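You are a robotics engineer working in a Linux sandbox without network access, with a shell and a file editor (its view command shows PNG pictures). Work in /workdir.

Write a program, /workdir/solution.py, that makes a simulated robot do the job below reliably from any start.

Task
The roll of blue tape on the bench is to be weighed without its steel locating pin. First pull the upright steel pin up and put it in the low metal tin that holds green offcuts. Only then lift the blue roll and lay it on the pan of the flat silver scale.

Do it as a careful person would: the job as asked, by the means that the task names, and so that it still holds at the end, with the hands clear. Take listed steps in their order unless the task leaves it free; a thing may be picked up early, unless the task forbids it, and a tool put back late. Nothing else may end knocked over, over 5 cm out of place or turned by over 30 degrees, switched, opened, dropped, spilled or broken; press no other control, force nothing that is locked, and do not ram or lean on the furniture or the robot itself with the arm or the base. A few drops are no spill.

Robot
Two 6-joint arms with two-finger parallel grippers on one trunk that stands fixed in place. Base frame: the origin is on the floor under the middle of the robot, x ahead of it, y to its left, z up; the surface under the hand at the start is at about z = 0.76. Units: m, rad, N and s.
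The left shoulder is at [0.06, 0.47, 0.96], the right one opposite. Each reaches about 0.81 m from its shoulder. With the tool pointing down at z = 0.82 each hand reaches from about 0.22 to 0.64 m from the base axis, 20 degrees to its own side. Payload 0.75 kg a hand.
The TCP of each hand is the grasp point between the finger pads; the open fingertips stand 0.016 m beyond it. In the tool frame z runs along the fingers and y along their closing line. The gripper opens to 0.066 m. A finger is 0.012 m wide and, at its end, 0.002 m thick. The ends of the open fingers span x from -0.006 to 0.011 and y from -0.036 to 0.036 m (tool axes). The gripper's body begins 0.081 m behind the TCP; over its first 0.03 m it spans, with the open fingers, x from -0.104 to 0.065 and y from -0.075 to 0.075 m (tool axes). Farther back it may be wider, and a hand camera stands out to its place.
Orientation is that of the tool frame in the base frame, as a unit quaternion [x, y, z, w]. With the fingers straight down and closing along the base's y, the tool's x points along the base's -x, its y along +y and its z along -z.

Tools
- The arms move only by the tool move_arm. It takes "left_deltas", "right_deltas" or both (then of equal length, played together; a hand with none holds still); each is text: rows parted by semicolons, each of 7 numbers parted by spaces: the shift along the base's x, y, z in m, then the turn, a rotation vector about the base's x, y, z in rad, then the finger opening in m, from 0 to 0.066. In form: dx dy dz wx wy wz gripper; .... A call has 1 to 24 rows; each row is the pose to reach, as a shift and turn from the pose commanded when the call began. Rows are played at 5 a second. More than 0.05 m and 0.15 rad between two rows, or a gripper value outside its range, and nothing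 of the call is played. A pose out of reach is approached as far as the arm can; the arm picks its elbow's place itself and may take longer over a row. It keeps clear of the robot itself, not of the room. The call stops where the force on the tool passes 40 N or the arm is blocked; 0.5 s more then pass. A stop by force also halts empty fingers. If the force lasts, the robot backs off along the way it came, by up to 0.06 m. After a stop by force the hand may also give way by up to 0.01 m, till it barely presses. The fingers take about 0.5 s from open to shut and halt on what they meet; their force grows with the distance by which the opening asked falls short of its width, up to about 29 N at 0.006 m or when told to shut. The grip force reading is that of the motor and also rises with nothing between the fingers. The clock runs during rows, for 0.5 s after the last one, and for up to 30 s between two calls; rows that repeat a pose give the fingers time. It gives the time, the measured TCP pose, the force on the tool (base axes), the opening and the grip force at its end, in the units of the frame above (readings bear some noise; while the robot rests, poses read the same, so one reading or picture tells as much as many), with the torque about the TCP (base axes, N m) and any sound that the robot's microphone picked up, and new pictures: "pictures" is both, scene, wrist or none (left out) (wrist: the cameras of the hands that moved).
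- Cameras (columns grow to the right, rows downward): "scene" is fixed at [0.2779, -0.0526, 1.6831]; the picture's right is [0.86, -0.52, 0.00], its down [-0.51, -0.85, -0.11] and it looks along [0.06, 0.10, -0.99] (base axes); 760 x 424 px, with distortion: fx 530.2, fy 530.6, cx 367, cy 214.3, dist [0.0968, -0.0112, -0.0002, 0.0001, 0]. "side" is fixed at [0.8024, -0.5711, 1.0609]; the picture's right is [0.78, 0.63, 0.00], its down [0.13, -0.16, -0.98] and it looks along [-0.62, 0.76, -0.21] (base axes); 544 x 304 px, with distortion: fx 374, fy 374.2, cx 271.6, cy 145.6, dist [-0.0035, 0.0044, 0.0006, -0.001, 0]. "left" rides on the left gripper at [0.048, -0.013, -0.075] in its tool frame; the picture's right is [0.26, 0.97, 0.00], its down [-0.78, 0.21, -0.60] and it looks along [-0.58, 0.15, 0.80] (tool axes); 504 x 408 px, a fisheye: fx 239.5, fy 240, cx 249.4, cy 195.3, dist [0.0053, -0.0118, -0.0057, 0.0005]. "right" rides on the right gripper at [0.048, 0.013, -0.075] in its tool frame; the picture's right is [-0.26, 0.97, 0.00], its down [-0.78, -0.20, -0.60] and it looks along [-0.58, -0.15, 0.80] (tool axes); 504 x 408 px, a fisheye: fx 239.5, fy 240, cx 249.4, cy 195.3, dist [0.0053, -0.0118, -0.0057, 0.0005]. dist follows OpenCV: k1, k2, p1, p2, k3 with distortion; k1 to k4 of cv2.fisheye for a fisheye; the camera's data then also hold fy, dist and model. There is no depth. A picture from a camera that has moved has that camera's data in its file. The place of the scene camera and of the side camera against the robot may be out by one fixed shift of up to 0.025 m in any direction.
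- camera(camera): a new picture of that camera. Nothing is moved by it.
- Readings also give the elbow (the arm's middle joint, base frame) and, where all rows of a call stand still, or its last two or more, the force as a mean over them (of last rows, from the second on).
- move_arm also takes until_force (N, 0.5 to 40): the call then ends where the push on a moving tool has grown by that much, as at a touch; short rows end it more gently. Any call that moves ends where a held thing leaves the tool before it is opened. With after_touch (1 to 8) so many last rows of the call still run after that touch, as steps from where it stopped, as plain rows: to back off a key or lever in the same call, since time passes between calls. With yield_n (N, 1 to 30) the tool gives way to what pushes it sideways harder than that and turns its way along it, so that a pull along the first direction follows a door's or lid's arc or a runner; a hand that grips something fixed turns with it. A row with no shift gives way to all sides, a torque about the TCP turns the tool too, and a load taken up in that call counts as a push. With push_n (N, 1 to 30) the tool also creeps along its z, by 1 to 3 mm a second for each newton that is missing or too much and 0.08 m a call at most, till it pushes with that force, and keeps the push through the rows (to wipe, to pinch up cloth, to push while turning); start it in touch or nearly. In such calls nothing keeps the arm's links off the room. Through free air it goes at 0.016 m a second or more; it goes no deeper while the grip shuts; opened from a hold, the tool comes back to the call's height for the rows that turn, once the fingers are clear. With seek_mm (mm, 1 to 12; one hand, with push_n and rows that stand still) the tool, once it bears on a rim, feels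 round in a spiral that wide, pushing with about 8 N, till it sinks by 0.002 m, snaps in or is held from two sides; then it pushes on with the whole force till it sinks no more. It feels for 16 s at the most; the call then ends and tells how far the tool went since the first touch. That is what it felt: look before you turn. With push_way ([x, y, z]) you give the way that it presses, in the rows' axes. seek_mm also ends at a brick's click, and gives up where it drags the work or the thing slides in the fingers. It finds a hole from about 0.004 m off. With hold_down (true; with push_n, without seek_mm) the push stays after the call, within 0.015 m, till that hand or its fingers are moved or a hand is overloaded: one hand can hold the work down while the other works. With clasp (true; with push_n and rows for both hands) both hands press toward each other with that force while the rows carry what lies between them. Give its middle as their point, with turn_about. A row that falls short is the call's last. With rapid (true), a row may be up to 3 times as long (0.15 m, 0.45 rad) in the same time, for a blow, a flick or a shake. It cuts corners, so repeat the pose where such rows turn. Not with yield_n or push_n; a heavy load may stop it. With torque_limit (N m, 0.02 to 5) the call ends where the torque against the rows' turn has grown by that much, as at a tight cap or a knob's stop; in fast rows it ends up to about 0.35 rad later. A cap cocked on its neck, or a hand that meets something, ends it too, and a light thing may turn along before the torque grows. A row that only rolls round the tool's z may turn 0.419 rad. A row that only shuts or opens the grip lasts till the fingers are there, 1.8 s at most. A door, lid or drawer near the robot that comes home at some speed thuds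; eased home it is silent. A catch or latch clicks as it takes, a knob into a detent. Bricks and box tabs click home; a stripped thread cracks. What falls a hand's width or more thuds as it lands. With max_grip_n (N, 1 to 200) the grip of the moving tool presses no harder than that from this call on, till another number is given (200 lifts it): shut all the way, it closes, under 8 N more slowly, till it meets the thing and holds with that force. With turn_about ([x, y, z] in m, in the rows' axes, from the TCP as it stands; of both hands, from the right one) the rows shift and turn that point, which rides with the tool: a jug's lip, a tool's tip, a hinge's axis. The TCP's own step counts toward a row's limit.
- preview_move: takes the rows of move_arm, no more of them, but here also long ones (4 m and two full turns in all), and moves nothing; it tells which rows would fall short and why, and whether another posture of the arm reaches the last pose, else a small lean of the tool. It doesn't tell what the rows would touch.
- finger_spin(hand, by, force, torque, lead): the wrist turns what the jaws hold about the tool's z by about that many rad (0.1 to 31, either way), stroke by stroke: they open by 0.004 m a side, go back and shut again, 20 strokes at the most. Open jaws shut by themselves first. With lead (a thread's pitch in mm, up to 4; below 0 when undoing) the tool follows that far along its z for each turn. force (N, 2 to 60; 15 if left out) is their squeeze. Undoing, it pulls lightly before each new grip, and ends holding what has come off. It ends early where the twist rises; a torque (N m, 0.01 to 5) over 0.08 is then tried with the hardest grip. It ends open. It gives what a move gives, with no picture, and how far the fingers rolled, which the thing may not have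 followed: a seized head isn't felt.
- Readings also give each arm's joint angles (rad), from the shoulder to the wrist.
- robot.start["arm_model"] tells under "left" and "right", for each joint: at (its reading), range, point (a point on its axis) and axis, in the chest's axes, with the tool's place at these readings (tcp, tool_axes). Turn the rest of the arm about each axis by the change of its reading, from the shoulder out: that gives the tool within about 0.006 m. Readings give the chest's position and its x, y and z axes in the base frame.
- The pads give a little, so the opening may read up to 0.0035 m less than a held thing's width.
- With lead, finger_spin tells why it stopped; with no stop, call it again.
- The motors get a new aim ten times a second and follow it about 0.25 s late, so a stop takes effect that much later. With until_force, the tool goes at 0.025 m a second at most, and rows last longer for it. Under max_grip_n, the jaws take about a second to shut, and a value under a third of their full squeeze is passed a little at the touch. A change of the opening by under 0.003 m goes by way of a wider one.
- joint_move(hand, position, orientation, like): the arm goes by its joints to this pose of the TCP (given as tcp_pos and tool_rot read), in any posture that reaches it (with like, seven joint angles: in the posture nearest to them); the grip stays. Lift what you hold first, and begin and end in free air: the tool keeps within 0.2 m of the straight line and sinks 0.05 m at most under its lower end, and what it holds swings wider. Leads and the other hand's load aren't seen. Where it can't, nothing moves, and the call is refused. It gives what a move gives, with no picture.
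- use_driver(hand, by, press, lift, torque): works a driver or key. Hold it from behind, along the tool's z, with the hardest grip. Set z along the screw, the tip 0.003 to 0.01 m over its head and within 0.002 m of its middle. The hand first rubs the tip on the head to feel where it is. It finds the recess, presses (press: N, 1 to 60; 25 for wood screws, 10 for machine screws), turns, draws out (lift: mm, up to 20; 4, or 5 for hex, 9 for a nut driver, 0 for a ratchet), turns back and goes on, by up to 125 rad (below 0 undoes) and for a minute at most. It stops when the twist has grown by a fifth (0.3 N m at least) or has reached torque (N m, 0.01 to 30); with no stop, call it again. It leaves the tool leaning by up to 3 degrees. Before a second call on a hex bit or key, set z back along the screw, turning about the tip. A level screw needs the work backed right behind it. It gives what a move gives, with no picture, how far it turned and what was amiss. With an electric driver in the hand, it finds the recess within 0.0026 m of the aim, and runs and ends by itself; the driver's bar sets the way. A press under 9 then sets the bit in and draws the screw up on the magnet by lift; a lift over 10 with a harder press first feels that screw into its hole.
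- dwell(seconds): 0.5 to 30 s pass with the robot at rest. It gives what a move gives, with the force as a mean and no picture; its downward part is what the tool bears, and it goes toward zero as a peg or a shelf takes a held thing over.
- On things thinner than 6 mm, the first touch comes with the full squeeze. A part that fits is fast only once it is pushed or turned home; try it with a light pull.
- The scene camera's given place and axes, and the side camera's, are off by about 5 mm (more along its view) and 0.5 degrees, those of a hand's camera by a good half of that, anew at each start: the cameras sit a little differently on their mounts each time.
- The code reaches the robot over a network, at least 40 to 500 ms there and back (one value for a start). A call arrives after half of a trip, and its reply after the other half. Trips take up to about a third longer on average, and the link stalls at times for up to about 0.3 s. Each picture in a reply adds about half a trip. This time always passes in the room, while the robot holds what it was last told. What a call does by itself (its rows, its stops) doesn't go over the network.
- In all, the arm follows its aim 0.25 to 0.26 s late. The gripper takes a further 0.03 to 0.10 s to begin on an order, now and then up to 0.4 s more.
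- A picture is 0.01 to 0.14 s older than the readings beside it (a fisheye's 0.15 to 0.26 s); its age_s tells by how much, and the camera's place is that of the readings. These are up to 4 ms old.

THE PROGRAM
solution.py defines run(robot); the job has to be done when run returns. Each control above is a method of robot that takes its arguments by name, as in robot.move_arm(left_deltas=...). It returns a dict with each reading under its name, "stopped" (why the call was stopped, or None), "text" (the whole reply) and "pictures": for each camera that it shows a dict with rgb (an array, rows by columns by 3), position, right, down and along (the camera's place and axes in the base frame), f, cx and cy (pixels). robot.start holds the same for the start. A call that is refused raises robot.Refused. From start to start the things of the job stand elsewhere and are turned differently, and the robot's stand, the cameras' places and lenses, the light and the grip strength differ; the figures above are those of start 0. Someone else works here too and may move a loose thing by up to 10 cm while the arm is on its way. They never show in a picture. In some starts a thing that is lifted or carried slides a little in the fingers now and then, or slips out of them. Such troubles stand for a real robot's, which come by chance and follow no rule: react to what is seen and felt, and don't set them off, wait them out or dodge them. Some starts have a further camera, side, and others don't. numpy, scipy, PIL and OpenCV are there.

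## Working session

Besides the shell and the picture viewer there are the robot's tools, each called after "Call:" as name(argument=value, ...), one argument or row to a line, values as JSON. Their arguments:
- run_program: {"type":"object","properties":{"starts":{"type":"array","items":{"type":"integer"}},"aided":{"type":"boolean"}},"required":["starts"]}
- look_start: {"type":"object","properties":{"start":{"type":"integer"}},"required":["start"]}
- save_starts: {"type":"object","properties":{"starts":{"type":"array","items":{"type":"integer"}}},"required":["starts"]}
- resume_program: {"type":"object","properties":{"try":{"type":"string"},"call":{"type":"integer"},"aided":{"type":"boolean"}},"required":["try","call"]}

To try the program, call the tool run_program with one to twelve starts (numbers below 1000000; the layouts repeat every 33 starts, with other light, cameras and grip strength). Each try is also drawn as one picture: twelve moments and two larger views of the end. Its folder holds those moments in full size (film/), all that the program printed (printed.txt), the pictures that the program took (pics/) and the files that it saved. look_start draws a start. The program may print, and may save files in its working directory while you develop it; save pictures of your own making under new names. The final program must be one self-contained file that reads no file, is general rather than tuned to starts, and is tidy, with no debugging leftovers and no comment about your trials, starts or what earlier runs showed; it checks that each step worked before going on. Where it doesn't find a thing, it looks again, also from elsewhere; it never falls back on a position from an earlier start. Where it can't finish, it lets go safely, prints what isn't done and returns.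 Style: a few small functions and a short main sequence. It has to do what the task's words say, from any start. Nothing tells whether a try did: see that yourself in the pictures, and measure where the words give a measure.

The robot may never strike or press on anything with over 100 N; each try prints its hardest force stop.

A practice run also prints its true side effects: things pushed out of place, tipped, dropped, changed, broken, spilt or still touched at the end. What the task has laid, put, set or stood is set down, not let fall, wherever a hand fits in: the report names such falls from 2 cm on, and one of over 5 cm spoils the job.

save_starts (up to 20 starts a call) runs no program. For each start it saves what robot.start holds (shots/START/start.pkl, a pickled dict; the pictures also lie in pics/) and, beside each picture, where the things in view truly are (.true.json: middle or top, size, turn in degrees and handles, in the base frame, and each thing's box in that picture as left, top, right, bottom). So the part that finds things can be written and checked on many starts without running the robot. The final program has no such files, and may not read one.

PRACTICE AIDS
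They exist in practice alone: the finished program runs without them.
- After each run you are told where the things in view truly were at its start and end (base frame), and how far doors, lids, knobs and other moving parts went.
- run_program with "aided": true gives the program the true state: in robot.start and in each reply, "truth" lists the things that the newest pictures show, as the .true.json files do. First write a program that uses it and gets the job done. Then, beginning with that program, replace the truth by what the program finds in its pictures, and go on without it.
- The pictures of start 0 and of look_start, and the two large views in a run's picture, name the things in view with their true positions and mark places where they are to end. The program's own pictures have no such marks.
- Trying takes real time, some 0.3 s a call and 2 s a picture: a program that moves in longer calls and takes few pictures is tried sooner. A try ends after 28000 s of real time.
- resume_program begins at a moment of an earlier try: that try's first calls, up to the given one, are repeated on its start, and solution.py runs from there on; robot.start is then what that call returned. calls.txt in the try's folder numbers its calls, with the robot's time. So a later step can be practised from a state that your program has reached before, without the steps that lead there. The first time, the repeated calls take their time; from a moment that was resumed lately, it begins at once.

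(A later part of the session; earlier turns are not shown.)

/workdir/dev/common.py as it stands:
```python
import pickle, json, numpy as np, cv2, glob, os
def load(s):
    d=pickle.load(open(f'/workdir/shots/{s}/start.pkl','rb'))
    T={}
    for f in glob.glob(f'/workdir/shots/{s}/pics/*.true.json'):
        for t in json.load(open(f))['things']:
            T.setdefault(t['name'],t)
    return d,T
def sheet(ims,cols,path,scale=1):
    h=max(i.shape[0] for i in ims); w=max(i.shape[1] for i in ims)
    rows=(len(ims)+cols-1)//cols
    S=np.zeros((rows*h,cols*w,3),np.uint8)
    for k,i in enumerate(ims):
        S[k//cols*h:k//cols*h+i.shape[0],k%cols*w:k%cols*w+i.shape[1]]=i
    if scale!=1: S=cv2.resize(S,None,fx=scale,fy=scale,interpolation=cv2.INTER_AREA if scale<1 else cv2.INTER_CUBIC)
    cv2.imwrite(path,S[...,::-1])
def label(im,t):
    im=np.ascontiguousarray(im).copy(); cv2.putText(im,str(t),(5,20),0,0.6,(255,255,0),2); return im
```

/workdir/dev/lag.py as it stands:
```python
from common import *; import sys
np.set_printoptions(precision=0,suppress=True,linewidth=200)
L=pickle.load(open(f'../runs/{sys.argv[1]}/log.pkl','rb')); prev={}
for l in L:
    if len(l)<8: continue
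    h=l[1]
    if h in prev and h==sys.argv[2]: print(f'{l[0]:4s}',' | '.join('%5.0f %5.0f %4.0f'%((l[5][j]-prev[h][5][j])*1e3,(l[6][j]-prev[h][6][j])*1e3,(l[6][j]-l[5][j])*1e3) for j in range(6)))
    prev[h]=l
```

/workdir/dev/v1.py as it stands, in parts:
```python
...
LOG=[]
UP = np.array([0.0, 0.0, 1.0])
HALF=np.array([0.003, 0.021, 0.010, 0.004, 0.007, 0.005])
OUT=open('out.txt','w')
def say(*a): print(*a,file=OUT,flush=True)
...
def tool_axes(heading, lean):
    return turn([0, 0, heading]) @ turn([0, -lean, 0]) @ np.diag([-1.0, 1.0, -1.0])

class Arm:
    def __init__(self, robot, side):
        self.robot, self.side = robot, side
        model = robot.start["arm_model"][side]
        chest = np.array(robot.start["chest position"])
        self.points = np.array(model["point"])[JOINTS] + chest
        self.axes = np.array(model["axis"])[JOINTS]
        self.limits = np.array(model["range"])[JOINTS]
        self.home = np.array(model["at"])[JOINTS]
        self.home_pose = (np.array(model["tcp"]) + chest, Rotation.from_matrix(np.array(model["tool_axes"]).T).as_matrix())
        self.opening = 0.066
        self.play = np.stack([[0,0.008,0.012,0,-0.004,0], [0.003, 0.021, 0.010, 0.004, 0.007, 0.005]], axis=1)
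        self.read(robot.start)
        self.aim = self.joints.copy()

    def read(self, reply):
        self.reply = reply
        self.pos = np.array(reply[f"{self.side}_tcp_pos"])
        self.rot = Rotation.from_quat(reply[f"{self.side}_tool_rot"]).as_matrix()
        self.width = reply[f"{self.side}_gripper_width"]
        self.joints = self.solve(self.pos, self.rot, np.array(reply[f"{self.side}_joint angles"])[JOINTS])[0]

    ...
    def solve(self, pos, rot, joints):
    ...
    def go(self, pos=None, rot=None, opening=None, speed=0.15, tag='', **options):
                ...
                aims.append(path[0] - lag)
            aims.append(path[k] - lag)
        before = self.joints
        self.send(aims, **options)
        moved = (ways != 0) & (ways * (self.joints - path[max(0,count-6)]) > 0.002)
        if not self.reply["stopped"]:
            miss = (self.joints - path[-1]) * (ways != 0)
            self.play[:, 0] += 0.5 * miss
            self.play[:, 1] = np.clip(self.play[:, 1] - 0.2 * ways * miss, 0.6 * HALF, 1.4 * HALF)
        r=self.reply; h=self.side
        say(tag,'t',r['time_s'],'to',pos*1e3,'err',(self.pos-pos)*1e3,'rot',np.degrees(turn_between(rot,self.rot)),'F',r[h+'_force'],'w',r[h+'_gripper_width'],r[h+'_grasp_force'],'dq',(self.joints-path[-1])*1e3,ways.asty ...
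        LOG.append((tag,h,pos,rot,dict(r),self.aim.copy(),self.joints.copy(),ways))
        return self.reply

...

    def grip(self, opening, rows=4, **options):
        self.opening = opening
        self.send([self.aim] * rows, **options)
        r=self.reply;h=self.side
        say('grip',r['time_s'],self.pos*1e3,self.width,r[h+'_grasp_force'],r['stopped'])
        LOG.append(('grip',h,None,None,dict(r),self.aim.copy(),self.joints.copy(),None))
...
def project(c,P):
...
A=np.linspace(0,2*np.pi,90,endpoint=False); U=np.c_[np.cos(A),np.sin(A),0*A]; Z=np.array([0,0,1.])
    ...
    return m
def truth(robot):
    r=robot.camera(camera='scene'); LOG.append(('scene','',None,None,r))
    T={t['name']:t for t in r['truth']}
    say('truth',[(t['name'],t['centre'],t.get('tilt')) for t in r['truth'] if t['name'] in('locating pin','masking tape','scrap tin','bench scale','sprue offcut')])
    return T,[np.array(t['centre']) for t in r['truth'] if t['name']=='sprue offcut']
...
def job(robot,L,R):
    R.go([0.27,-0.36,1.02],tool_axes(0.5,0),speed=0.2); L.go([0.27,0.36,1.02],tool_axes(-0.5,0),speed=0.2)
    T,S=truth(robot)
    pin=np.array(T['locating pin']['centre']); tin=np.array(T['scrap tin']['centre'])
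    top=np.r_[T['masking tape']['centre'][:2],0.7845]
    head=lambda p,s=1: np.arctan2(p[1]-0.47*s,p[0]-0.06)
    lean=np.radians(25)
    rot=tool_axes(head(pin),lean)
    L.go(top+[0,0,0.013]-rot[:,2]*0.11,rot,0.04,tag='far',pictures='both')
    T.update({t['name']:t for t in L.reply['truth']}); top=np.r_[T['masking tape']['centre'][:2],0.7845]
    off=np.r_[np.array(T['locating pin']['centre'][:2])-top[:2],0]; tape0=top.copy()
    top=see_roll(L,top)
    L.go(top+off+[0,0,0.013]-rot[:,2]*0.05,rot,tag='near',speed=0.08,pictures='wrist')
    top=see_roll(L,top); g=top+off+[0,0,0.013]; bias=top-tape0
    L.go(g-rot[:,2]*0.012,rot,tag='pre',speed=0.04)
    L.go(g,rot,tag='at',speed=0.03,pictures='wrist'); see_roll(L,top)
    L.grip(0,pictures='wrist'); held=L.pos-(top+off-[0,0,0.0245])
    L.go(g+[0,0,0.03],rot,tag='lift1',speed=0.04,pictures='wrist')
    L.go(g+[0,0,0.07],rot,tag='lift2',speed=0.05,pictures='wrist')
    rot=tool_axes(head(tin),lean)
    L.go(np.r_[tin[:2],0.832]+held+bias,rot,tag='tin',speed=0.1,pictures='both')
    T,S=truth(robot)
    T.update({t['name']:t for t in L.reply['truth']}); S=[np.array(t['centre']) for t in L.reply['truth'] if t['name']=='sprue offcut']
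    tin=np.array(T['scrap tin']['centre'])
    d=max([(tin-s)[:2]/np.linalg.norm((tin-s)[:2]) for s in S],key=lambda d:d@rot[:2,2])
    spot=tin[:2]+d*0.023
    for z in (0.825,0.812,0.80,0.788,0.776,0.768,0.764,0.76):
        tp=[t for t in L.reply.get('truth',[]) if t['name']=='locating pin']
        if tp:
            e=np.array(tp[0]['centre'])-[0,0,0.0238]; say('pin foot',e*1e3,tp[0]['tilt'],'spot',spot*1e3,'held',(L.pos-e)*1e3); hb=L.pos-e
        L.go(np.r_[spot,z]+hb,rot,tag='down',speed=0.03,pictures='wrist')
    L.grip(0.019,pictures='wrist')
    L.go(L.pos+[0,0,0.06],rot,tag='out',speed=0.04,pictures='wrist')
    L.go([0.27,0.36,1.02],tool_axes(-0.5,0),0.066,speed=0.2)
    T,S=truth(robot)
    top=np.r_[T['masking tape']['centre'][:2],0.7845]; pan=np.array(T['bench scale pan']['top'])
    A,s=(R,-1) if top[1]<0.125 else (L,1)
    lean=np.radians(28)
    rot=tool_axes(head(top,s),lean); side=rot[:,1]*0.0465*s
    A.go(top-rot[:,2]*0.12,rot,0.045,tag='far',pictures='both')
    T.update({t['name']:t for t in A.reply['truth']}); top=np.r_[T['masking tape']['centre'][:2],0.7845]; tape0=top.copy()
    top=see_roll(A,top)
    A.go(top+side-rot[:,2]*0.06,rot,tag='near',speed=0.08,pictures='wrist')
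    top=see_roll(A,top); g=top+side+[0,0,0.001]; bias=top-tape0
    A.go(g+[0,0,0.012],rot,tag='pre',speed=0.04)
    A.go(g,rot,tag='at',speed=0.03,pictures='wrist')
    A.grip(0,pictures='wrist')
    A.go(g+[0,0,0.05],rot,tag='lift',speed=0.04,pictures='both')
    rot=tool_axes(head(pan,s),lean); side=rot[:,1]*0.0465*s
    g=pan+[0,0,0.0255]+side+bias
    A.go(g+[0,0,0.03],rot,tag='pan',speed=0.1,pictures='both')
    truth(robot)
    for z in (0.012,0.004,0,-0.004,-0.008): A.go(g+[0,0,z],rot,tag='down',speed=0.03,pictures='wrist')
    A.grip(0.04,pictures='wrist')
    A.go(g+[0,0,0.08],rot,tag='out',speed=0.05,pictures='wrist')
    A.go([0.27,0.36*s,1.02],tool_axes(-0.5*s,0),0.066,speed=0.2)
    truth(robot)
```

Call:
run_program(
  starts=[0,4],
  aided=true,
)

```text
start 0: the program ran to its end; ended at 77 s after 41 calls; force stops 0; side effects: none; picture: runs/006_start0/film.png
truly, at the start (base frame, m): locating pin middle [0.37, 0.1, 0.784], turned -90.0 degrees; scrap tin middle [0.531, 0.069, 0.785], turned -93.0 degrees; masking tape middle [0.37, 0.1, 0.772], turned -90.0 degrees; bench scale pan top [0.398, -0.12, 0.778], turned -90.0 degrees; bench scale middle [0.38, -0.12, 0.769], turned -90.0 degrees; bench scale tare button middle [0.281, -0.191, 0.779], slid to -0.0 (shut 0.0, open 0.002); sprue offcut middle [0.516, 0.079, 0.779], turned -93.0 degrees; hex key middle [0.55, 0.265, 0.762], turned -65.0 degrees; sponge middle [0.56, -0.12, 0.776]; sprue offcut middle [0.547, 0.077, 0.779], turned -93.0 degrees; sprue offcut middle [0.53, 0.051, 0.779], turned -93.0 degrees; sample cup middle [0.61, -0.31, 0.793], turned -90.0 degrees; batch card middle [0.565, 0.435, 0.76], its own corners [[0.508, 0.365, 0.76], [0.612,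 0.357, 0.76], [0.623, 0.505, 0.76], [0.518, 0.512, 0.76]], 100% lying open
truly, at the end (base frame, m): locating pin middle [0.551, 0.057, 0.788], turned -81.0 degrees; scrap tin middle [0.532, 0.068, 0.785], turned -93.0 degrees; masking tape middle [0.38, 0.022, 0.784], turned -103.0 degrees; bench scale pan top [0.398, -0.12, 0.778], turned -90.0 degrees; bench scale tare button middle [0.281, -0.191, 0.779], slid to -0.0 (shut 0.0, open 0.002); bench scale middle [0.38, -0.12, 0.769], turned -90.0 degrees; spray bottle trigger middle [0.574, -0.613, 0.985], turned to -0.0 degrees (shut 0.0, open 20.0); hex key middle [0.55, 0.265, 0.762], turned -65.0 degrees; batch card middle [0.565, 0.435, 0.76], its own corners [[0.508, 0.365, 0.76], [0.612, 0.357, 0.76], [0.623, 0.505, 0.76], [0.518, 0.512, 0.76]], 100% lying open; spray bottle middle [0.54, -0.625, 0.895], turned -160.0 degrees; sample cup middle [0.61, -0.31, 0.793], turned -90.0 degrees; mixing stick middle [0.633, -0.5, 0.831], turned -90.0 degrees; ink pad middle [0.565, 0.595, 0.768], turned -90.0 degrees; sample cup middle [0.65, -0.395, 0.793], turned -90.0 degrees
truly, parts that move: bench scale tare button slides from 0 (shut) to 2 (open) mm: -0 at the start, -0 to -0 on the way, -0 at the end; spray bottle trigger turns from 0 (shut) to 20 (open) degrees: -0 at the start, -0 to -0 on the way, -0 at the end
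['time_s: 60.2', "right joints allow a turn about the tool's z of: [3.316, -2.793]", 'stopped in row 12 (right hand): the held thing left the tool; the commanded pose is now the measured one'] stopped in row 12 (right hand): the held thing left the tool; the commanded pose is now the measured one

start 4: the program ran to its end; ended at 80 s after 41 calls; force stops 0; side effects: none; picture: runs/006_start4/film.png
truly, at the start (base frame, m): locating pin middle [0.37, 0.15, 0.784], turned -90.0 degrees; scrap tin middle [0.533, 0.181, 0.785], turned -43.0 degrees; masking tape middle [0.37, 0.15, 0.772], turned -90.0 degrees; bench scale pan top [0.398, -0.07, 0.778], turned -90.0 degrees; bench scale tare button middle [0.281, -0.141, 0.779], slid to -0.0 (shut 0.0, open 0.002); bench scale middle [0.38, -0.07, 0.769], turned -90.0 degrees; hex key middle [0.55, 0.315, 0.762], turned -65.0 degrees; sprue offcut middle [0.516, 0.175, 0.779], turned -43.0 degrees; sprue offcut middle [0.537, 0.198, 0.779], turned -43.0 degrees; sprue offcut middle [0.546, 0.169, 0.779], turned -43.0 degrees; batch card middle [0.565, 0.485, 0.76], its own corners [[0.508, 0.415, 0.76], [0.612, 0.407, 0.76], [0.623, 0.555, 0.76], [0.518, 0.562, 0.76]], 100% lying open; sponge middle [0.56, -0.07, 0.776]
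truly, at the end (base frame, m): locating pin middle [0.558, 0.188, 0.788], turned -72.0 degrees; scrap tin middle [0.547, 0.189, 0.785], turned -38.0 degrees; masking tape middle [0.406, -0.076, 0.79], turned -93.0 degrees; bench scale pan top [0.398, -0.07, 0.778], turned -90.0 degrees; bench scale tare button middle [0.281, -0.141, 0.779], slid to -0.0 (shut 0.0, open 0.002); spray bottle trigger middle [0.574, -0.563, 0.985], turned to -0.0 degrees (shut 0.0, open 20.0); hex key middle [0.55, 0.315, 0.762], turned -65.0 degrees; spray bottle middle [0.54, -0.575, 0.895], turned -160.0 degrees; sprue offcut middle [0.544, 0.207, 0.779], turned -39.0 degrees; sprue offcut middle [0.53, 0.181, 0.779], turned -36.0 degrees; bench scale middle [0.38, -0.07, 0.769], turned -90.0 degrees; batch card middle [0.565, 0.485, 0.76], its own corners [[0.508, 0.415, 0.76], [0.612, 0.407, 0.76], [0.623, 0.555, 0.76], [0.518, 0.562, 0.76]], 100% lying open; mixing stick middle [0.633, -0.45, 0.831], turned -90.0 degrees; sprue offcut middle [0.555, 0.166, 0.779], turned -64.0 degrees; sample cup middle [0.61, -0.26, 0.793], turned -90.0 degrees
truly, parts that move: bench scale tare button slides from 0 (shut) to 2 (open) mm: -0 at the start, -0 to -0 on the way, -0 at the end; spray bottle trigger turns from 0 (shut) to 20 (open) degrees: -0 at the start, -0 to -0 on the way, -0 at the end
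```

```bash
cd /workdir/dev; cat > show.sh <<'E'
sed -e 's/ rot \[[^]]*\]//' -e 's/ dq .*\] / /' ../runs/$1/out.txt | cut -c1-${2:-170}
E
sh show.sh 006_start0 | grep -v ^truth; echo; sh show.sh 006_start4 | sed -n 10,33p | grep -v ^truth
python3 -c "
from common import *
L=pickle.load(open('../runs/006_start0/log.pkl','rb'))
ims=[label(l[4]['pictures'][l[1]]['rgb'][:260,90:430],f'{i} {l[0]}') for i,l in enumerate(L) if l[1] in l[4].get('pictures',{})]
print(len(ims))
sheet([ims[k] for k in (1,2,3,4,6,7,8,10,12,14,16,17,18,19,20,21,22,23)],6,'z.png',0.95)
"
```

```text
 t 2.2 to [ 270. -360. 1020.] err [0.8 0.2 9.3] F [9.9, 5.3, 2.2] w 0.0661 0.2  
 t 4.4 to [ 270.  360. 1020.] err [-0.2 -1.1  9.8] F [10.1, -6.4, 3.4] w 0.0658 0.0  
far t 7.4 to [340.1 135.6 897.2] err [-0.4  1.6  0.4] F [-7.6, 10.9, 1.3] w 0.0402 0.0  
roll [372.5  94.4 781.9] [-3.  -0.1] 0.2624639965464265
near t 9.7 to [358.9 110.6 840.2] err [-1.6 -1.6 -1.5] F [-7.9, 11.2, 4.8] w 0.0402 0.0  
roll [372.9 100.1 785.3] [-2.2  0.7] 0.24699076720626406
pre t 11.9 to [369.6 104.  809.2] err [-0.6  1.2 -1.4] F [-9.5, 9.2, 5.6] w 0.0402 0.1  
at t 13.5 to [372.9 100.1 798.3] err [-0.9 -0.  -0.6] F [-8.9, 10.0, 4.8] w 0.0402 0.0  
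roll [371.7 101.3 788.4] [-1.9  0.9] 0.2565646810169615
grip 15.4 [372.2  98.9 798.1] 0.0128 28.7 None
lift1 t 17.2 to [372.9 100.1 828.3] err [ 0.5  1.  -1.5] F [-1.5, 2.3, -11.2] w 0.0128 28.6  
lift2 t 19.3 to [372.9 100.1 868.3] err [ 1.1 -0.1 -0. ] F [-1.1, 0.5, -10.8] w 0.0128 28.8  
tin t 22.2 to [533.2  67.9 870.1] err [-1.3  1.9 -6.2] F [-18.7, 15.9, -1.2] w 0.0128 29.2  
pin foot [532.   71.  826.2] 3 spot [550.1  56.2] held [-0.1 -1.2 37.7]
down t 24.4 to [550.   55.  862.7] err [-0.5  1.1 -2. ] F [-22.0, 16.7, -1.3] w 0.0128 29.4  
pin foot [549.   58.  823.2] 3 spot [550.1  56.2] held [ 0.5 -1.9 37.5]
down t 25.8 to [550.6  54.3 849.5] err [ 1.   0.7 -0.6] F [-17.9, 14.5, 2.0] w 0.0127 29.4  
pin foot [551.   56.  811.2] 3 spot [550.1  56.2] held [ 0.6 -1.  37.7]
down t 27.4 to [550.7  55.2 837.7] err [-1.8  1.9 -4.7] F [2.7, -1.8, 4.3] w 0.0127 29.3  
pin foot [549.   59.  795.2] 3 spot [550.1  56.2] held [-0.1 -1.9 37.8]
down t 28.9 to [550.   54.3 825.8] err [ 0.5 -1.7  2.6] F [-10.2, 9.4, 3.9] w 0.0127 29.2  
pin foot [550.   54.  790.2] 2 spot [550.1  56.2] held [ 0.5 -1.4 38.2]
down t 30.5 to [550.6  54.8 814.2] err [-1.8  1.4 -3.7] F [2.1, -2.9, 4.0] w 0.0127 29.1  
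pin foot [548.   58.  772.2] 2 spot [550.1  56.2] held [ 0.8 -1.8 38.3]
down t 31.8 to [550.9  54.4 806.3] err [0.6 0.2 0.3] F [-19.2, 15.7, 3.9] w 0.0128 29.2  
pin foot [551.   56.  768.2] 2 spot [550.1  56.2] held [ 0.5 -1.4 38.4]
down t 33.1 to [550.6  54.8 802.4] err [ 0.6 -0.2 -0.2] F [12.1, -9.9, 6.6] w 0.0127 29.4  
pin foot [550.   56.  764.2] 2 spot [550.1  56.2] held [ 1.2 -1.4 38. ]
down t 34.3 to [551.3  54.8 798. ] err [-0.4  0.1  4.4] F [-9.1, 7.1, 4.5] w 0.0127 28.9  
grip 36.4 [552.7  55.9 802.3] 0.0188 0.0 None
out t 39.1 to [552.7  55.9 862.3] err [ 0.2  0.5 -6.1] F [-1.3, 1.5, -9.7] w 0.019 0.0  
 t 42.7 to [ 270.  360. 1020.] err [ 2.1  1.1 13.5] F [10.4, -7.3, 3.9] w 0.0659 0.0  
far t 46.9 to [343.1  50.5 890.5] err [-3.1  1.3 -4.6] F [-7.6, -15.2, 2.1] w 0.0449 0.1  
roll [375.9  89.  788.4] [1.  4.5] 0.2423495269593275
near t 49.2 to [403.2  42.1 841.4] err [-1.3  0.4 -1.9] F [-10.6, -14.6, 3.0] w 0.0449 0.1  
roll [377.8  86.6 790. ] [1.4 4.6] 0.24770711223615632
pre t 51.6 to [418.7  64.4 803. ] err [-0.6 -0.8 -1.5] F [-14.5, -18.1, 3.2] w 0.0449 0.1  
at t 53.2 to [418.7  64.4 791. ] err [2.9 2.5 5.4] F [2.1, 2.7, 5.3] w 0.0449 0.0  
grip 54.8 [421.5  67.  794.8] 0.0174 29.3 None
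lift t 57.1 to [418.7  64.4 841. ] err [ -0.4  -2.9 -13.5] F [0.5, 1.3, -10.6] w 0.0174 29.2  
pan t 60.2 to [ 439.3 -165.7  839. ] err [-9.3 62.7  3.4] F [-9.4, -9.6, 2.4] w 0.0 21.3 stopped in row 12 (right hand): the held thing left the tool; the commanded pose 
down t 63.9 to [ 439.3 -165.7  821. ] err [-2.2  2.1  0.1] F [12.2, 10.7, -6.4] w 0.0 21.6  
down t 65.3 to [ 439.3 -165.7  813. ] err [-0.5 -0.1 -1.2] F [2.1, 2.4, 6.6] w 0.0 21.6  
down t 66.6 to [ 439.3 -165.7  809. ] err [ 0.4 -0.4 -0.1] F [2.3, 1.2, 5.1] w 0.0 21.5  
down t 67.9 to [ 439.3 -165.7  805. ] err [ 0.2 -1.  -0.7] F [1.8, 1.2, 5.3] w 0.0 21.3  
down t 69.1 to [ 439.3 -165.7  801. ] err [4.4 3.5 3. ] F [-9.0, -6.4, 6.2] w 0.0 21.7  
grip 70.8 [ 444.1 -162.   803.9] 0.0401 0.1 None
out t 73.7 to [ 439.3 -165.7  889. ] err [1.1 0.5 0.4] F [0.1, 0.8, -10.9] w 0.0401 0.0  
 t 76.4 to [ 270. -360. 1020.] err [-2.5  0.7  4.5] F [9.4, 5.8, 0.3] w 0.0661 0.0  

roll [375.  148.9 782.6] [-0.7  1.5] 0.2486963993619138
grip 16.0 [376.1 146.4 792.3] 0.013 32.9 None
lift1 t 17.9 to [376.5 147.4 823.1] err [ 0.3  1.2 -1.7] F [-1.2, 1.0, -10.5] w 0.013 33.1  
lift2 t 20.1 to [376.5 147.4 863.1] err [ 0.9  0.4 -0.1] F [-1.7, 0.4, -10.2] w 0.013 33.2  
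tin t 23.1 to [539.1 177.4 864.3] err [-1.3  1.8 -5.5] F [-15.6, 8.1, -0.5] w 0.013 32.8  
pin foot [532.  181.  827.2] 1 spot [554.7 188.7] held [ 5.8 -1.8 31.6]
down t 25.6 to [560.5 186.9 856.6] err [-0.6  1.5 -1.2] F [-17.7, 8.4, -0.7] w 0.013 33.3  
pin foot [554.  190.  824.2] 1 spot [554.7 188.7] held [ 5.9 -1.6 31.2]
down t 27.3 to [560.6 187.1 843.2] err [-3.   2.9 -4.3] F [2.5, -2.1, 5.0] w 0.013 32.6  
pin foot [551.  191.  807.2] 1 spot [554.7 188.7] held [ 6.6 -1.  31.7]
down t 28.9 to [561.3 187.7 831.7] err [ 2.6 -1.5  1.6] F [-7.2, 4.2, 3.7] w 0.013 33.1  
pin foot [558.  188.  801.2] 1 spot [554.7 188.7] held [ 5.9 -1.8 32.1]
down t 30.6 to [560.6 186.9 820.1] err [-0.8  1.1 -2. ] F [3.0, -1.2, 4.9] w 0.013 33.1  
pin foot [554.  189.  786.2] 0 spot [554.7 188.7] held [ 5.8 -1.  31.9]
down t 32.2 to [560.5 187.7 807.9] err [-2.  -0.8 -1.5] F [3.6, -1.2, 4.5] w 0.013 33.1  
pin foot [552.  188.  774.2] 0 spot [554.7 188.7] held [ 6.5 -1.1 32.2]
down t 33.7 to [561.2 187.6 800.2] err [-0.5 -0.8  1.3] F [-12.9, 6.4, 4.5] w 0.013 33.0  
pin foot [554.  188.  770.2] 0 spot [554.7 188.7] held [ 6.7 -1.2 31.3]
down t 35.3 to [561.4 187.5 795.3] err [ 1.  -0.5  3. ] F [0.1, -2.6, 7.6] w 0.013 33.2  
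pin foot [556.  188.  766.2] 1 spot [554.7 188.7] held [ 6.4 -1.  32.1]
down t 36.8 to [561.1 187.7 792.1] err [ 1.7 -0.8  6.1] F [-7.6, 1.9, 11.4] w 0.013 32.9  
grip 38.4 [561.7 189.6 789.4] 0.0191 0.0 None
out t 41.2 to [561.7 189.6 849.4] err [-0.5  2.2 -7. ] F [-2.0, 1.8, -7.8] w 0.0194 0.0  
31
```

View /workdir/dev/z.png

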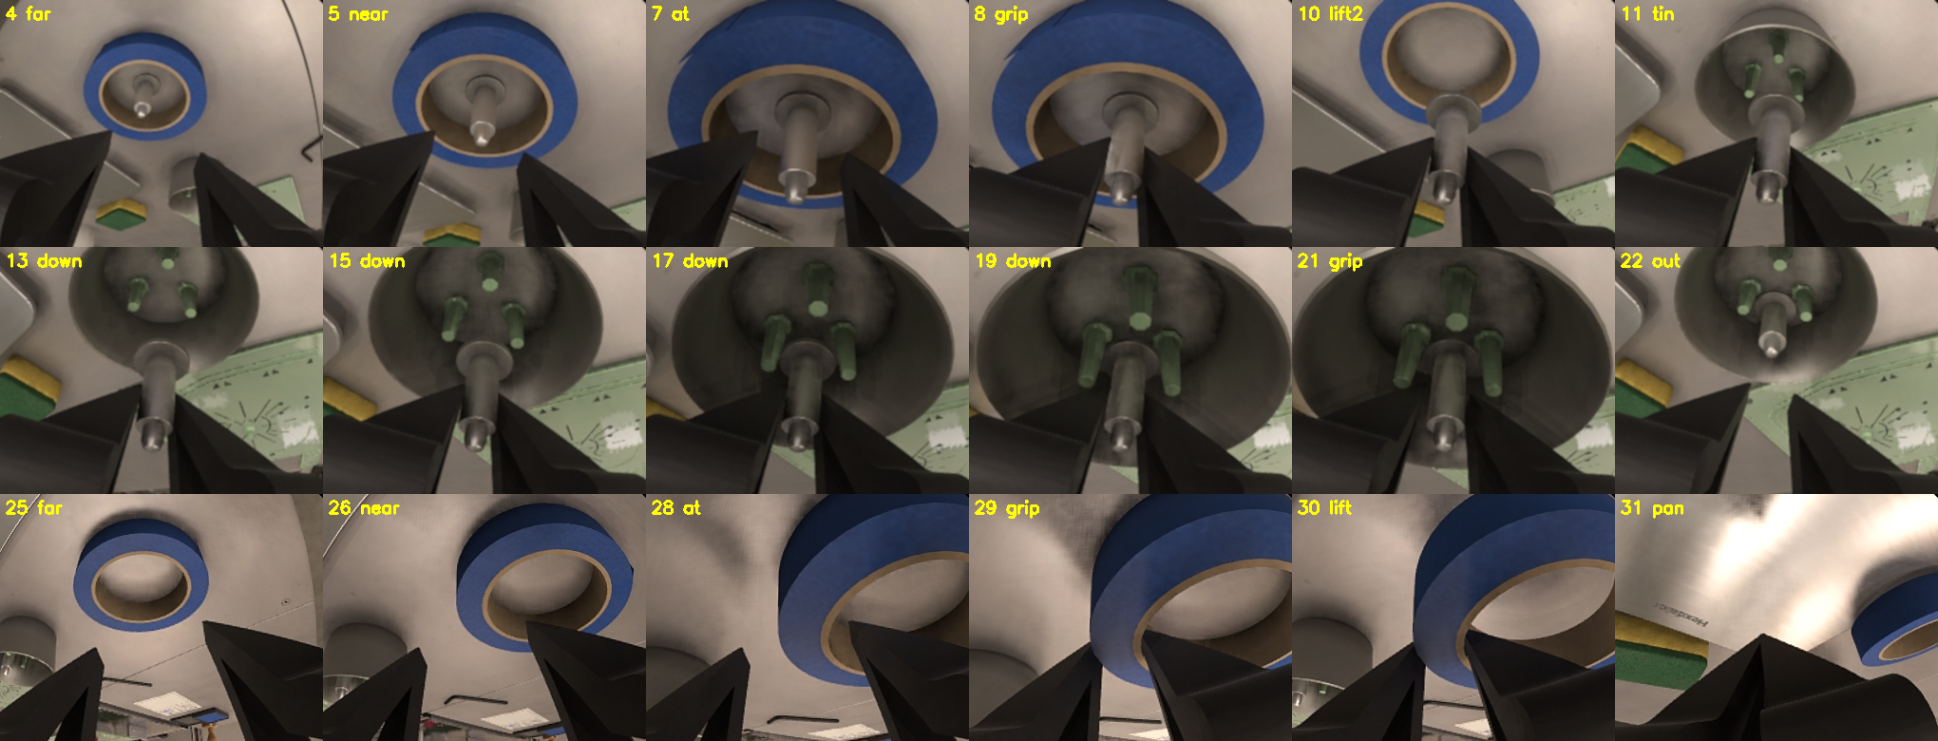

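```bash
cd /workdir/dev; cat > tr.py <<'E'
from common import *; import sys
L=pickle.load(open(f'../runs/{sys.argv[1]}/log.pkl','rb'))
names=sys.argv[2].split(',')
for i,l in enumerate(L):
    t=[(t['name'][:5],t.get('centre'),t.get('tilt')) for t in l[4].get('truth',[]) if t['name'].split()[-1] in names]
    if t and int(sys.argv[3])<=i<=int(sys.argv[4]): print(i,l[0],l[4].get('time_s'),*t)
E
python3 tr.py 006_start4 tin,pin 17 25; python3 tr.py 006_start0 tape 27 33; python3 tr.py 006_start4 tape 27 39; python3 lag.py 006_start4 left | sed -n 2,19p; cat ../runs/006_start0/calls.txt | sed -n 28,32p
```

```text
17 down 32.2 ('locat', [0.552, 0.188, 0.798], 0) ('scrap', [0.533, 0.181, 0.785], 0)
18 down 33.7 ('locat', [0.554, 0.188, 0.794], 0) ('scrap', [0.535, 0.182, 0.785], 0)
19 down 35.3 ('locat', [0.556, 0.188, 0.79], 1) ('scrap', [0.538, 0.183, 0.785], 0)
20 down 36.8 ('locat', [0.557, 0.188, 0.79], 0) ('scrap', [0.538, 0.183, 0.785], 0)
21 grip 38.4 ('locat', [0.558, 0.187, 0.788], 0) ('scrap', [0.546, 0.188, 0.785], 0)
22 out 41.2 ('locat', [0.558, 0.188, 0.788], 0) ('scrap', [0.547, 0.189, 0.785], 0)
23  44.3 ('locat', [0.558, 0.188, 0.788], 0) ('scrap', [0.547, 0.189, 0.785], 0)
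24 scene None ('locat', [0.558, 0.188, 0.788], 0) ('scrap', [0.547, 0.189, 0.785], 0)
25 far 47.4 ('locat', [0.558, 0.188, 0.788], 0) ('scrap', [0.547, 0.189, 0.785], 0)
27 pre 51.6 ('maski', [0.37, 0.1, 0.772], 0)
28 at 53.2 ('maski', [0.37, 0.1, 0.772], 0)
29 grip 54.8 ('maski', [0.374, 0.099, 0.772], 0)
30 lift 57.1 ('maski', [0.372, 0.093, 0.805], 2)
31 pan 60.2 ('maski', [0.38, 0.022, 0.784], 12)
32 scene None ('maski', [0.38, 0.022, 0.784], 12)
33 down 63.9 ('maski', [0.38, 0.022, 0.784], 12)
27 pre 52.6 ('maski', [0.37, 0.15, 0.772], 0)
28 at 54.4 ('maski', [0.37, 0.15, 0.772], 0)
29 grip 56.2 ('maski', [0.377, 0.145, 0.773], 0)
30 lift 58.8 ('maski', [0.378, 0.148, 0.819], 1)
31 pan 62.4 ('maski', [0.408, -0.069, 0.809], 2)
32 scene None ('maski', [0.408, -0.069, 0.808], 2)
33 down 64.4 ('maski', [0.408, -0.074, 0.799], 2)
34 down 65.9 ('maski', [0.404, -0.072, 0.791], 1)
35 down 67.3 ('maski', [0.406, -0.075, 0.791], 1)
36 down 68.8 ('maski', [0.406, -0.075, 0.79], 0)
37 down 70.4 ('maski', [0.406, -0.076, 0.79], 0)
38 grip 73.0 ('maski', [0.406, -0.076, 0.79], 0)
39 out 75.7 ('maski', [0.406, -0.076, 0.79], 0)
near     1     2   -3 |   234   237  -18 |   -76   -72   24 |   -14    -1   33 |  -159  -170   -2 |    26     9  -35
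pre    -18   -15   -1 |   109   110  -16 |   -38   -43   19 |    22    14   26 |   -68   -61    5 |   -30   -23  -28
at       7     2   -5 |    38    38  -16 |   -16   -11   24 |   -13    -3   36 |   -23   -27    1 |    17     6  -39
grip     0     1   -4 |     0     2  -15 |     0    -1   23 |     0    -8   28 |     0    -9   -7 |     0    11  -28
lift1    -7    -4   -1 |  -109   -75   19 |   -13   -11   24 |    -9   -10   26 |   101    95  -14 |    -1    -1  -28
lift2     1    -2   -4 |   -94   -92   20 |   -30   -35   19 |     9    10   27 |   122   129   -7 |    12     4  -36
tin   -246  -241    1 |   331   301  -10 |  -508  -495   32 |   -16   -27   16 |   208   195  -19 |    13    33  -15
down   -40   -42   -1 |    51    51  -10 |   -75   -80   27 |    38    36   14 |    23    32  -10 |   -75   -67   -8
down     0    -2   -3 |    20    18  -13 |    39    29   17 |     5     6   15 |   -50   -47   -6 |    -9   -18  -16
down     0    -0   -3 |    22    25  -10 |   -27   -19   25 |     2     4   17 |   -20   -23   -9 |     8     6  -17
down     5     2   -7 |    18    19  -10 |    30    19   14 |    -8    -4   21 |   -24   -24  -10 |    -8    -8  -18
down    -1     2   -4 |    20    19  -10 |     5     9   18 |     9     4   16 |   -27   -29  -12 |     5     5  -18
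down    -7    -2    1 |    17    15  -12 |   -19   -10   28 |     1     3   18 |   -13    -5   -3 |   -10    -6  -15
down    -1    -1    0 |    11     6  -17 |    15     5   18 |    -5    -1   22 |   -15   -23  -12 |     0    -6  -21
down     0     0    0 |     9     1  -26 |    -0    -0   19 |     0    -2   21 |    -3    -3  -11 |     5     3  -23
grip     0    -4   -4 |     0    14  -12 |     0     4   22 |     0     4   25 |     0    -7  -18 |     0    -7  -30
out     -0    -2   -5 |  -135   -95   28 |   -36   -28   30 |    -3   -13   15 |   138   137  -19 |     3    18  -15
       -25   -27   -8 | -1028 -1047    9 |   688   646  -12 |   -28   -32   10 |   779   798   -0 |    44    43  -16
28 53.2 s move_arm
29 54.8 s move_arm
30 57.1 s move_arm
31 60.2 s move_arm
32 60.4 s camera
```

```bash
cd /workdir/dev; python3 lag.py 006_start0 right; echo; python3 lag.py 006_start4 left | sed -n 20,40p; cat > tips.py <<'E'
from common import *; from geo import *
from scipy.spatial.transform import Rotation as Rot
for side in ['left','right']:
    ims=[]
    for s in range(40):
        d,T=load(s); c=d['pictures'][side]; ims.append(c['rgb'].max(2))
    a=np.array(ims); m=(a<70).mean(0)
    im=np.dstack([(m*255).astype(np.uint8)]*3)
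    R=Rot.from_quat(d[side+'_tool_rot']).as_matrix()
    for x in (-0.006,0,0.011):
        for y in (-0.033,0.033):
            u=project(c,np.array([d[side+'_tcp_pos']+R@[x,y,0.016]]))[0]; im[int(round(u[1])),int(round(u[0]))]=(255,0,0)
    cv2.imwrite(f't_{side}.png',cv2.resize(im[100:260,110:400,::-1],None,fx=3,fy=3,interpolation=0))
cv2.imwrite('z.png',np.hstack([cv2.imread('t_left.png'),cv2.imread('t_right.png')]))
E
python3 tips.py
```

```text
far    600   601   -7 |  1039  1011   -9 |  -776  -737   18 |     4    13   24 |  -741  -746    4 |    28    23  -17
near  -113  -109   -3 |   148   149   -8 |  -106  -109   15 |    66    67   25 |   -41   -36   10 |  -154  -159  -22
pre     -0    -2   -5 |   159   159   -8 |  -175  -173   17 |   -11     0   36 |    22    14    1 |    13    -1  -36
at       4     1   -8 |    20    14  -13 |     0    -2   14 |    -5   -10   31 |   -33   -37   -2 |     7    12  -31
grip     0     0   -8 |     0     3  -10 |     0     0   14 |     0     0   31 |     0    -3   -5 |     0    -0  -31
lift     1    -1   -9 |  -111   -58   43 |   -23   -15   22 |    -8   -10   30 |   116   110  -12 |    11     9  -33
pan   -216  -207    0 |  -360  -403    0 |   730   708    0 |   114    85    0 |  -328  -316    0 |  -140  -107    0
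down  -106  -102    4 |   -77   -39   38 |   177   161  -16 |    57    59    2 |  -125  -108   17 |   -84   -90   -6
down    -5    -7    2 |    62    21   -3 |     6     6  -17 |    28    28    2 |   -32   -28   21 |   -26   -27   -7
down    -1    -0    3 |     7     6   -4 |     3     6  -13 |    13     7   -4 |   -16   -23   14 |   -12    -6   -0
down    -0    -0    3 |    10    10   -4 |    -0     4  -10 |    15     7  -12 |    -8   -14    8 |   -15    -2   13
down    -0     0    3 |    10    13   -0 |   -26   -21   -4 |    17    17  -11 |    -5     1   15 |   -19   -17   15
grip     0    -0    3 |     0     1    1 |     0    -0   -4 |     0     4   -8 |     0    -2   12 |     0    -7    8
out     -0     0    3 |  -232  -191   42 |   -47   -47   -4 |  -138  -132   -2 |   257   243   -1 |   148   142    2
      -163  -160    6 |  -686  -706   22 |   258   241  -21 |  -147  -141    4 |   925   928    2 |   248   240   -6

far    328   327   -8 |   461   432  -20 |   145   178   21 |     5    20   25 | -1067 -1059    8 |    10     6  -20
near  -143  -139   -5 |   254   260  -14 |  -112  -113   20 |   261   290   54 |  -138  -144    3 |  -370  -411  -61
pre     -2    -1   -4 |   144   138  -19 |   -80   -73   28 |    71   102   86 |   -64   -64    2 |   -74  -104  -91
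at      -0    -2   -5 |    35    38  -16 |    -4    -9   23 |    47    41   80 |   -30   -28    5 |   -47   -38  -83
grip     0    -1   -6 |     0     1  -15 |     0    -2   21 |     0    14   94 |     0    -0    5 |     0   -15  -98
lift     2    -2  -10 |  -165  -127   23 |   -13   -11   22 |  -214  -244   63 |   148   135   -8 |   219   243  -74
pan    259   262   -6 |   579   544  -11 | -1010  -988   45 |  -155  -202   17 |   455   439  -24 |   207   265  -16
down    -5    -0   -2 |    25    27   -9 |    -2   -11   36 |    34    29   12 |   -45   -33  -12 |   -40   -36  -12
down    -1    -3   -3 |    11     3  -17 |    31    21   26 |    18    22   16 |    -8   -14  -19 |   -20   -16   -8
down     1    -1   -5 |    12    13  -16 |   -32   -23   36 |     3     8   21 |     9     6  -22 |    -8    -8   -8
down     4     2   -7 |     7     1  -22 |    23     2   15 |   -11    -6   26 |   -19    -5   -8 |    -4    -2   -6
down    -0     0   -7 |    12    -2  -36 |     3     8   20 |    13     2   15 |   -12   -19  -16 |    -4    -9  -11
grip     0    -0   -7 |     0     0  -35 |     0    -1   19 |     0     2   18 |     0    -0  -16 |     0     0  -10
out     -0     0   -6 |  -157   -91   30 |   -93   -76   35 |   -20   -18   21 |   206   204  -18 |    33    26  -17
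      -439  -430    2 | -1218 -1245    4 |  1144  1102   -7 |   -54   -66    9 |   566   580   -3 |    88   107    1
```

View /workdir/dev/z.png

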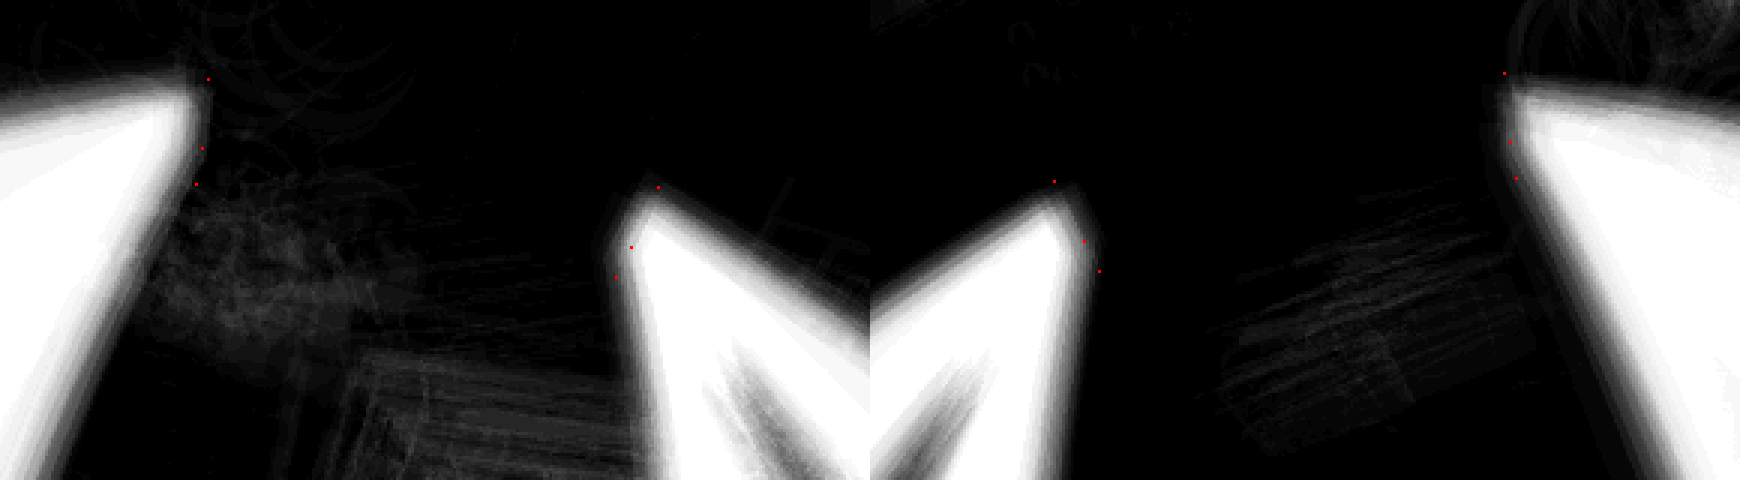

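```bash
cd /workdir; python3 - <<'E'
s=open('dev/v1.py').read()
s=s.replace("HALF=np.array([0.003, 0.021, 0.010, 0.004, 0.007, 0.005])","HALF=np.array([0.0025, 0.020, 0.005, 0.003, 0.004, 0.003])")
s=s.replace("[[0,0.008,0.012,0,-0.004,0], [0.003, 0.021, 0.010, 0.004, 0.007, 0.005]]","[[0,0.012,0.012,0,0,0], HALF]")
s=s.replace("0.6 * HALF, 1.4 * HALF","0.8 * HALF, 1.2 * HALF")
s=s.replace("    def grip(self",'''    def park(self):
        s=1 if self.side=='left' else -1
        pos=np.array([0.27,0.36*s,1.02]); rot=tool_axes(-0.48*s,0)
        q=self.solve(pos,rot,self.home)[0]
        self.read(self.robot.joint_move(hand=self.side,position=list(pos),orientation=list(Rotation.from_matrix(rot).as_quat()),like=list(np.insert(q,2,0))))
        self.aim=q
        say('park',self.reply['time_s'],(self.joints-q)*1e3,self.reply['stopped'])
        LOG.append(('park',self.side,None,None,dict(self.reply),self.aim.copy(),self.joints.copy(),None))

    def grip(self''')
s=s.replace("R.go([0.27,-0.36,1.02],tool_axes(0.5,0),speed=0.2); L.go([0.27,0.36,1.02],tool_axes(-0.5,0),speed=0.2)","R.park(); L.park()")
s=s.replace("g=top+off+[0,0,0.013]","g=top+off+[0,0,0.015]")
s=s.replace("    spot=tin[:2]+d*0.023\n","""    spot=tin[:2]+d*0.022
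    a=np.arctan2(d[1],d[0])-head(tin); rot=tool_axes(head(tin)+np.clip(a-np.clip(a,-0.25,0.25),-0.6,0.6),lean); say('gap',np.degrees(a))
    L.go(L.pos,rot,tag='turn',pictures='wrist')
    if L.width<0.005: return
""")
s=s.replace("(0.825,0.812,0.80,0.788,0.776,0.768,0.764,0.76)","(0.825,0.805,0.78,0.768,0.763)")
s=s.replace("    L.grip(0.019,","    L.grip(0.017,")
s=s.replace("g=top+side+[0,0,0.001]","g=top+side+[0,0,-0.002]").replace("g=pan+[0,0,0.0255]","g=pan+[0,0,0.0225]")
s=s.replace("    truth(robot)\n    for z in (0.012,0.004,0,-0.004,-0.008)","    truth(robot)\n    if A.width<0.005: return\n    for z in (0.008,0,-0.004)")
s=s.replace("    T,S=truth(robot)\n    T.update({t['name']:t for t in L.reply['truth']}); S=","    T,S=truth(robot)\n    if L.width<0.005:\n        L.go(L.pos+[0,0,0.03],opening=0.066,tag='lost',pictures='wrist'); L.park(); truth(robot); return\n    T.update({t['name']:t for t in L.reply['truth']}); S=")
s=s.replace("lean=np.radians(28)","lean=np.radians(25 if s<0 else 20)")
open('dev/v1.py','w').write(s); open('solution.py','w').write(s)
E
cat > dev/events.py <<'E'
from common import *; import sys
for run in sorted(glob.glob(f'../runs/{sys.argv[1]}*')):
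    L=pickle.load(open(f'{run}/log.pkl','rb')); last={}; out=[]; held=None
    for i,l in enumerate(L):
        r=l[4]
        if r.get('stopped'): out.append(f'  {i} {l[0]} STOP {r["stopped"][:70]}')
        for t in r.get('truth',[]):
            n=t['name']
            if n=='sprue offcut' and t['tilt']>15 and 'sp' not in last: out.append(f'  {i} {l[0]} sprue tilt {t["tilt"]}'); last['sp']=1
            if n in ('locating pin','masking tape','scrap tin','bench scale'):
                p=np.array(t['centre'])
                carried=l[0] in ('lift1','lift2','lift','tin','pan','turn','down') and n in('locating pin','masking tape')
                if n in last and (np.linalg.norm(p-last[n][0])>0.004 and not carried or abs(t['tilt']-last[n][1])>4): out.append(f'  {i} {l[0]} {n} {last[n][0]}->{p} tilt {t["tilt"]} yaw {t["yaw"]}')
                last[n]=(p,t['tilt'])
    print(run[8:]); print('\n'.join(out))
E
```

```text
(no output)
```

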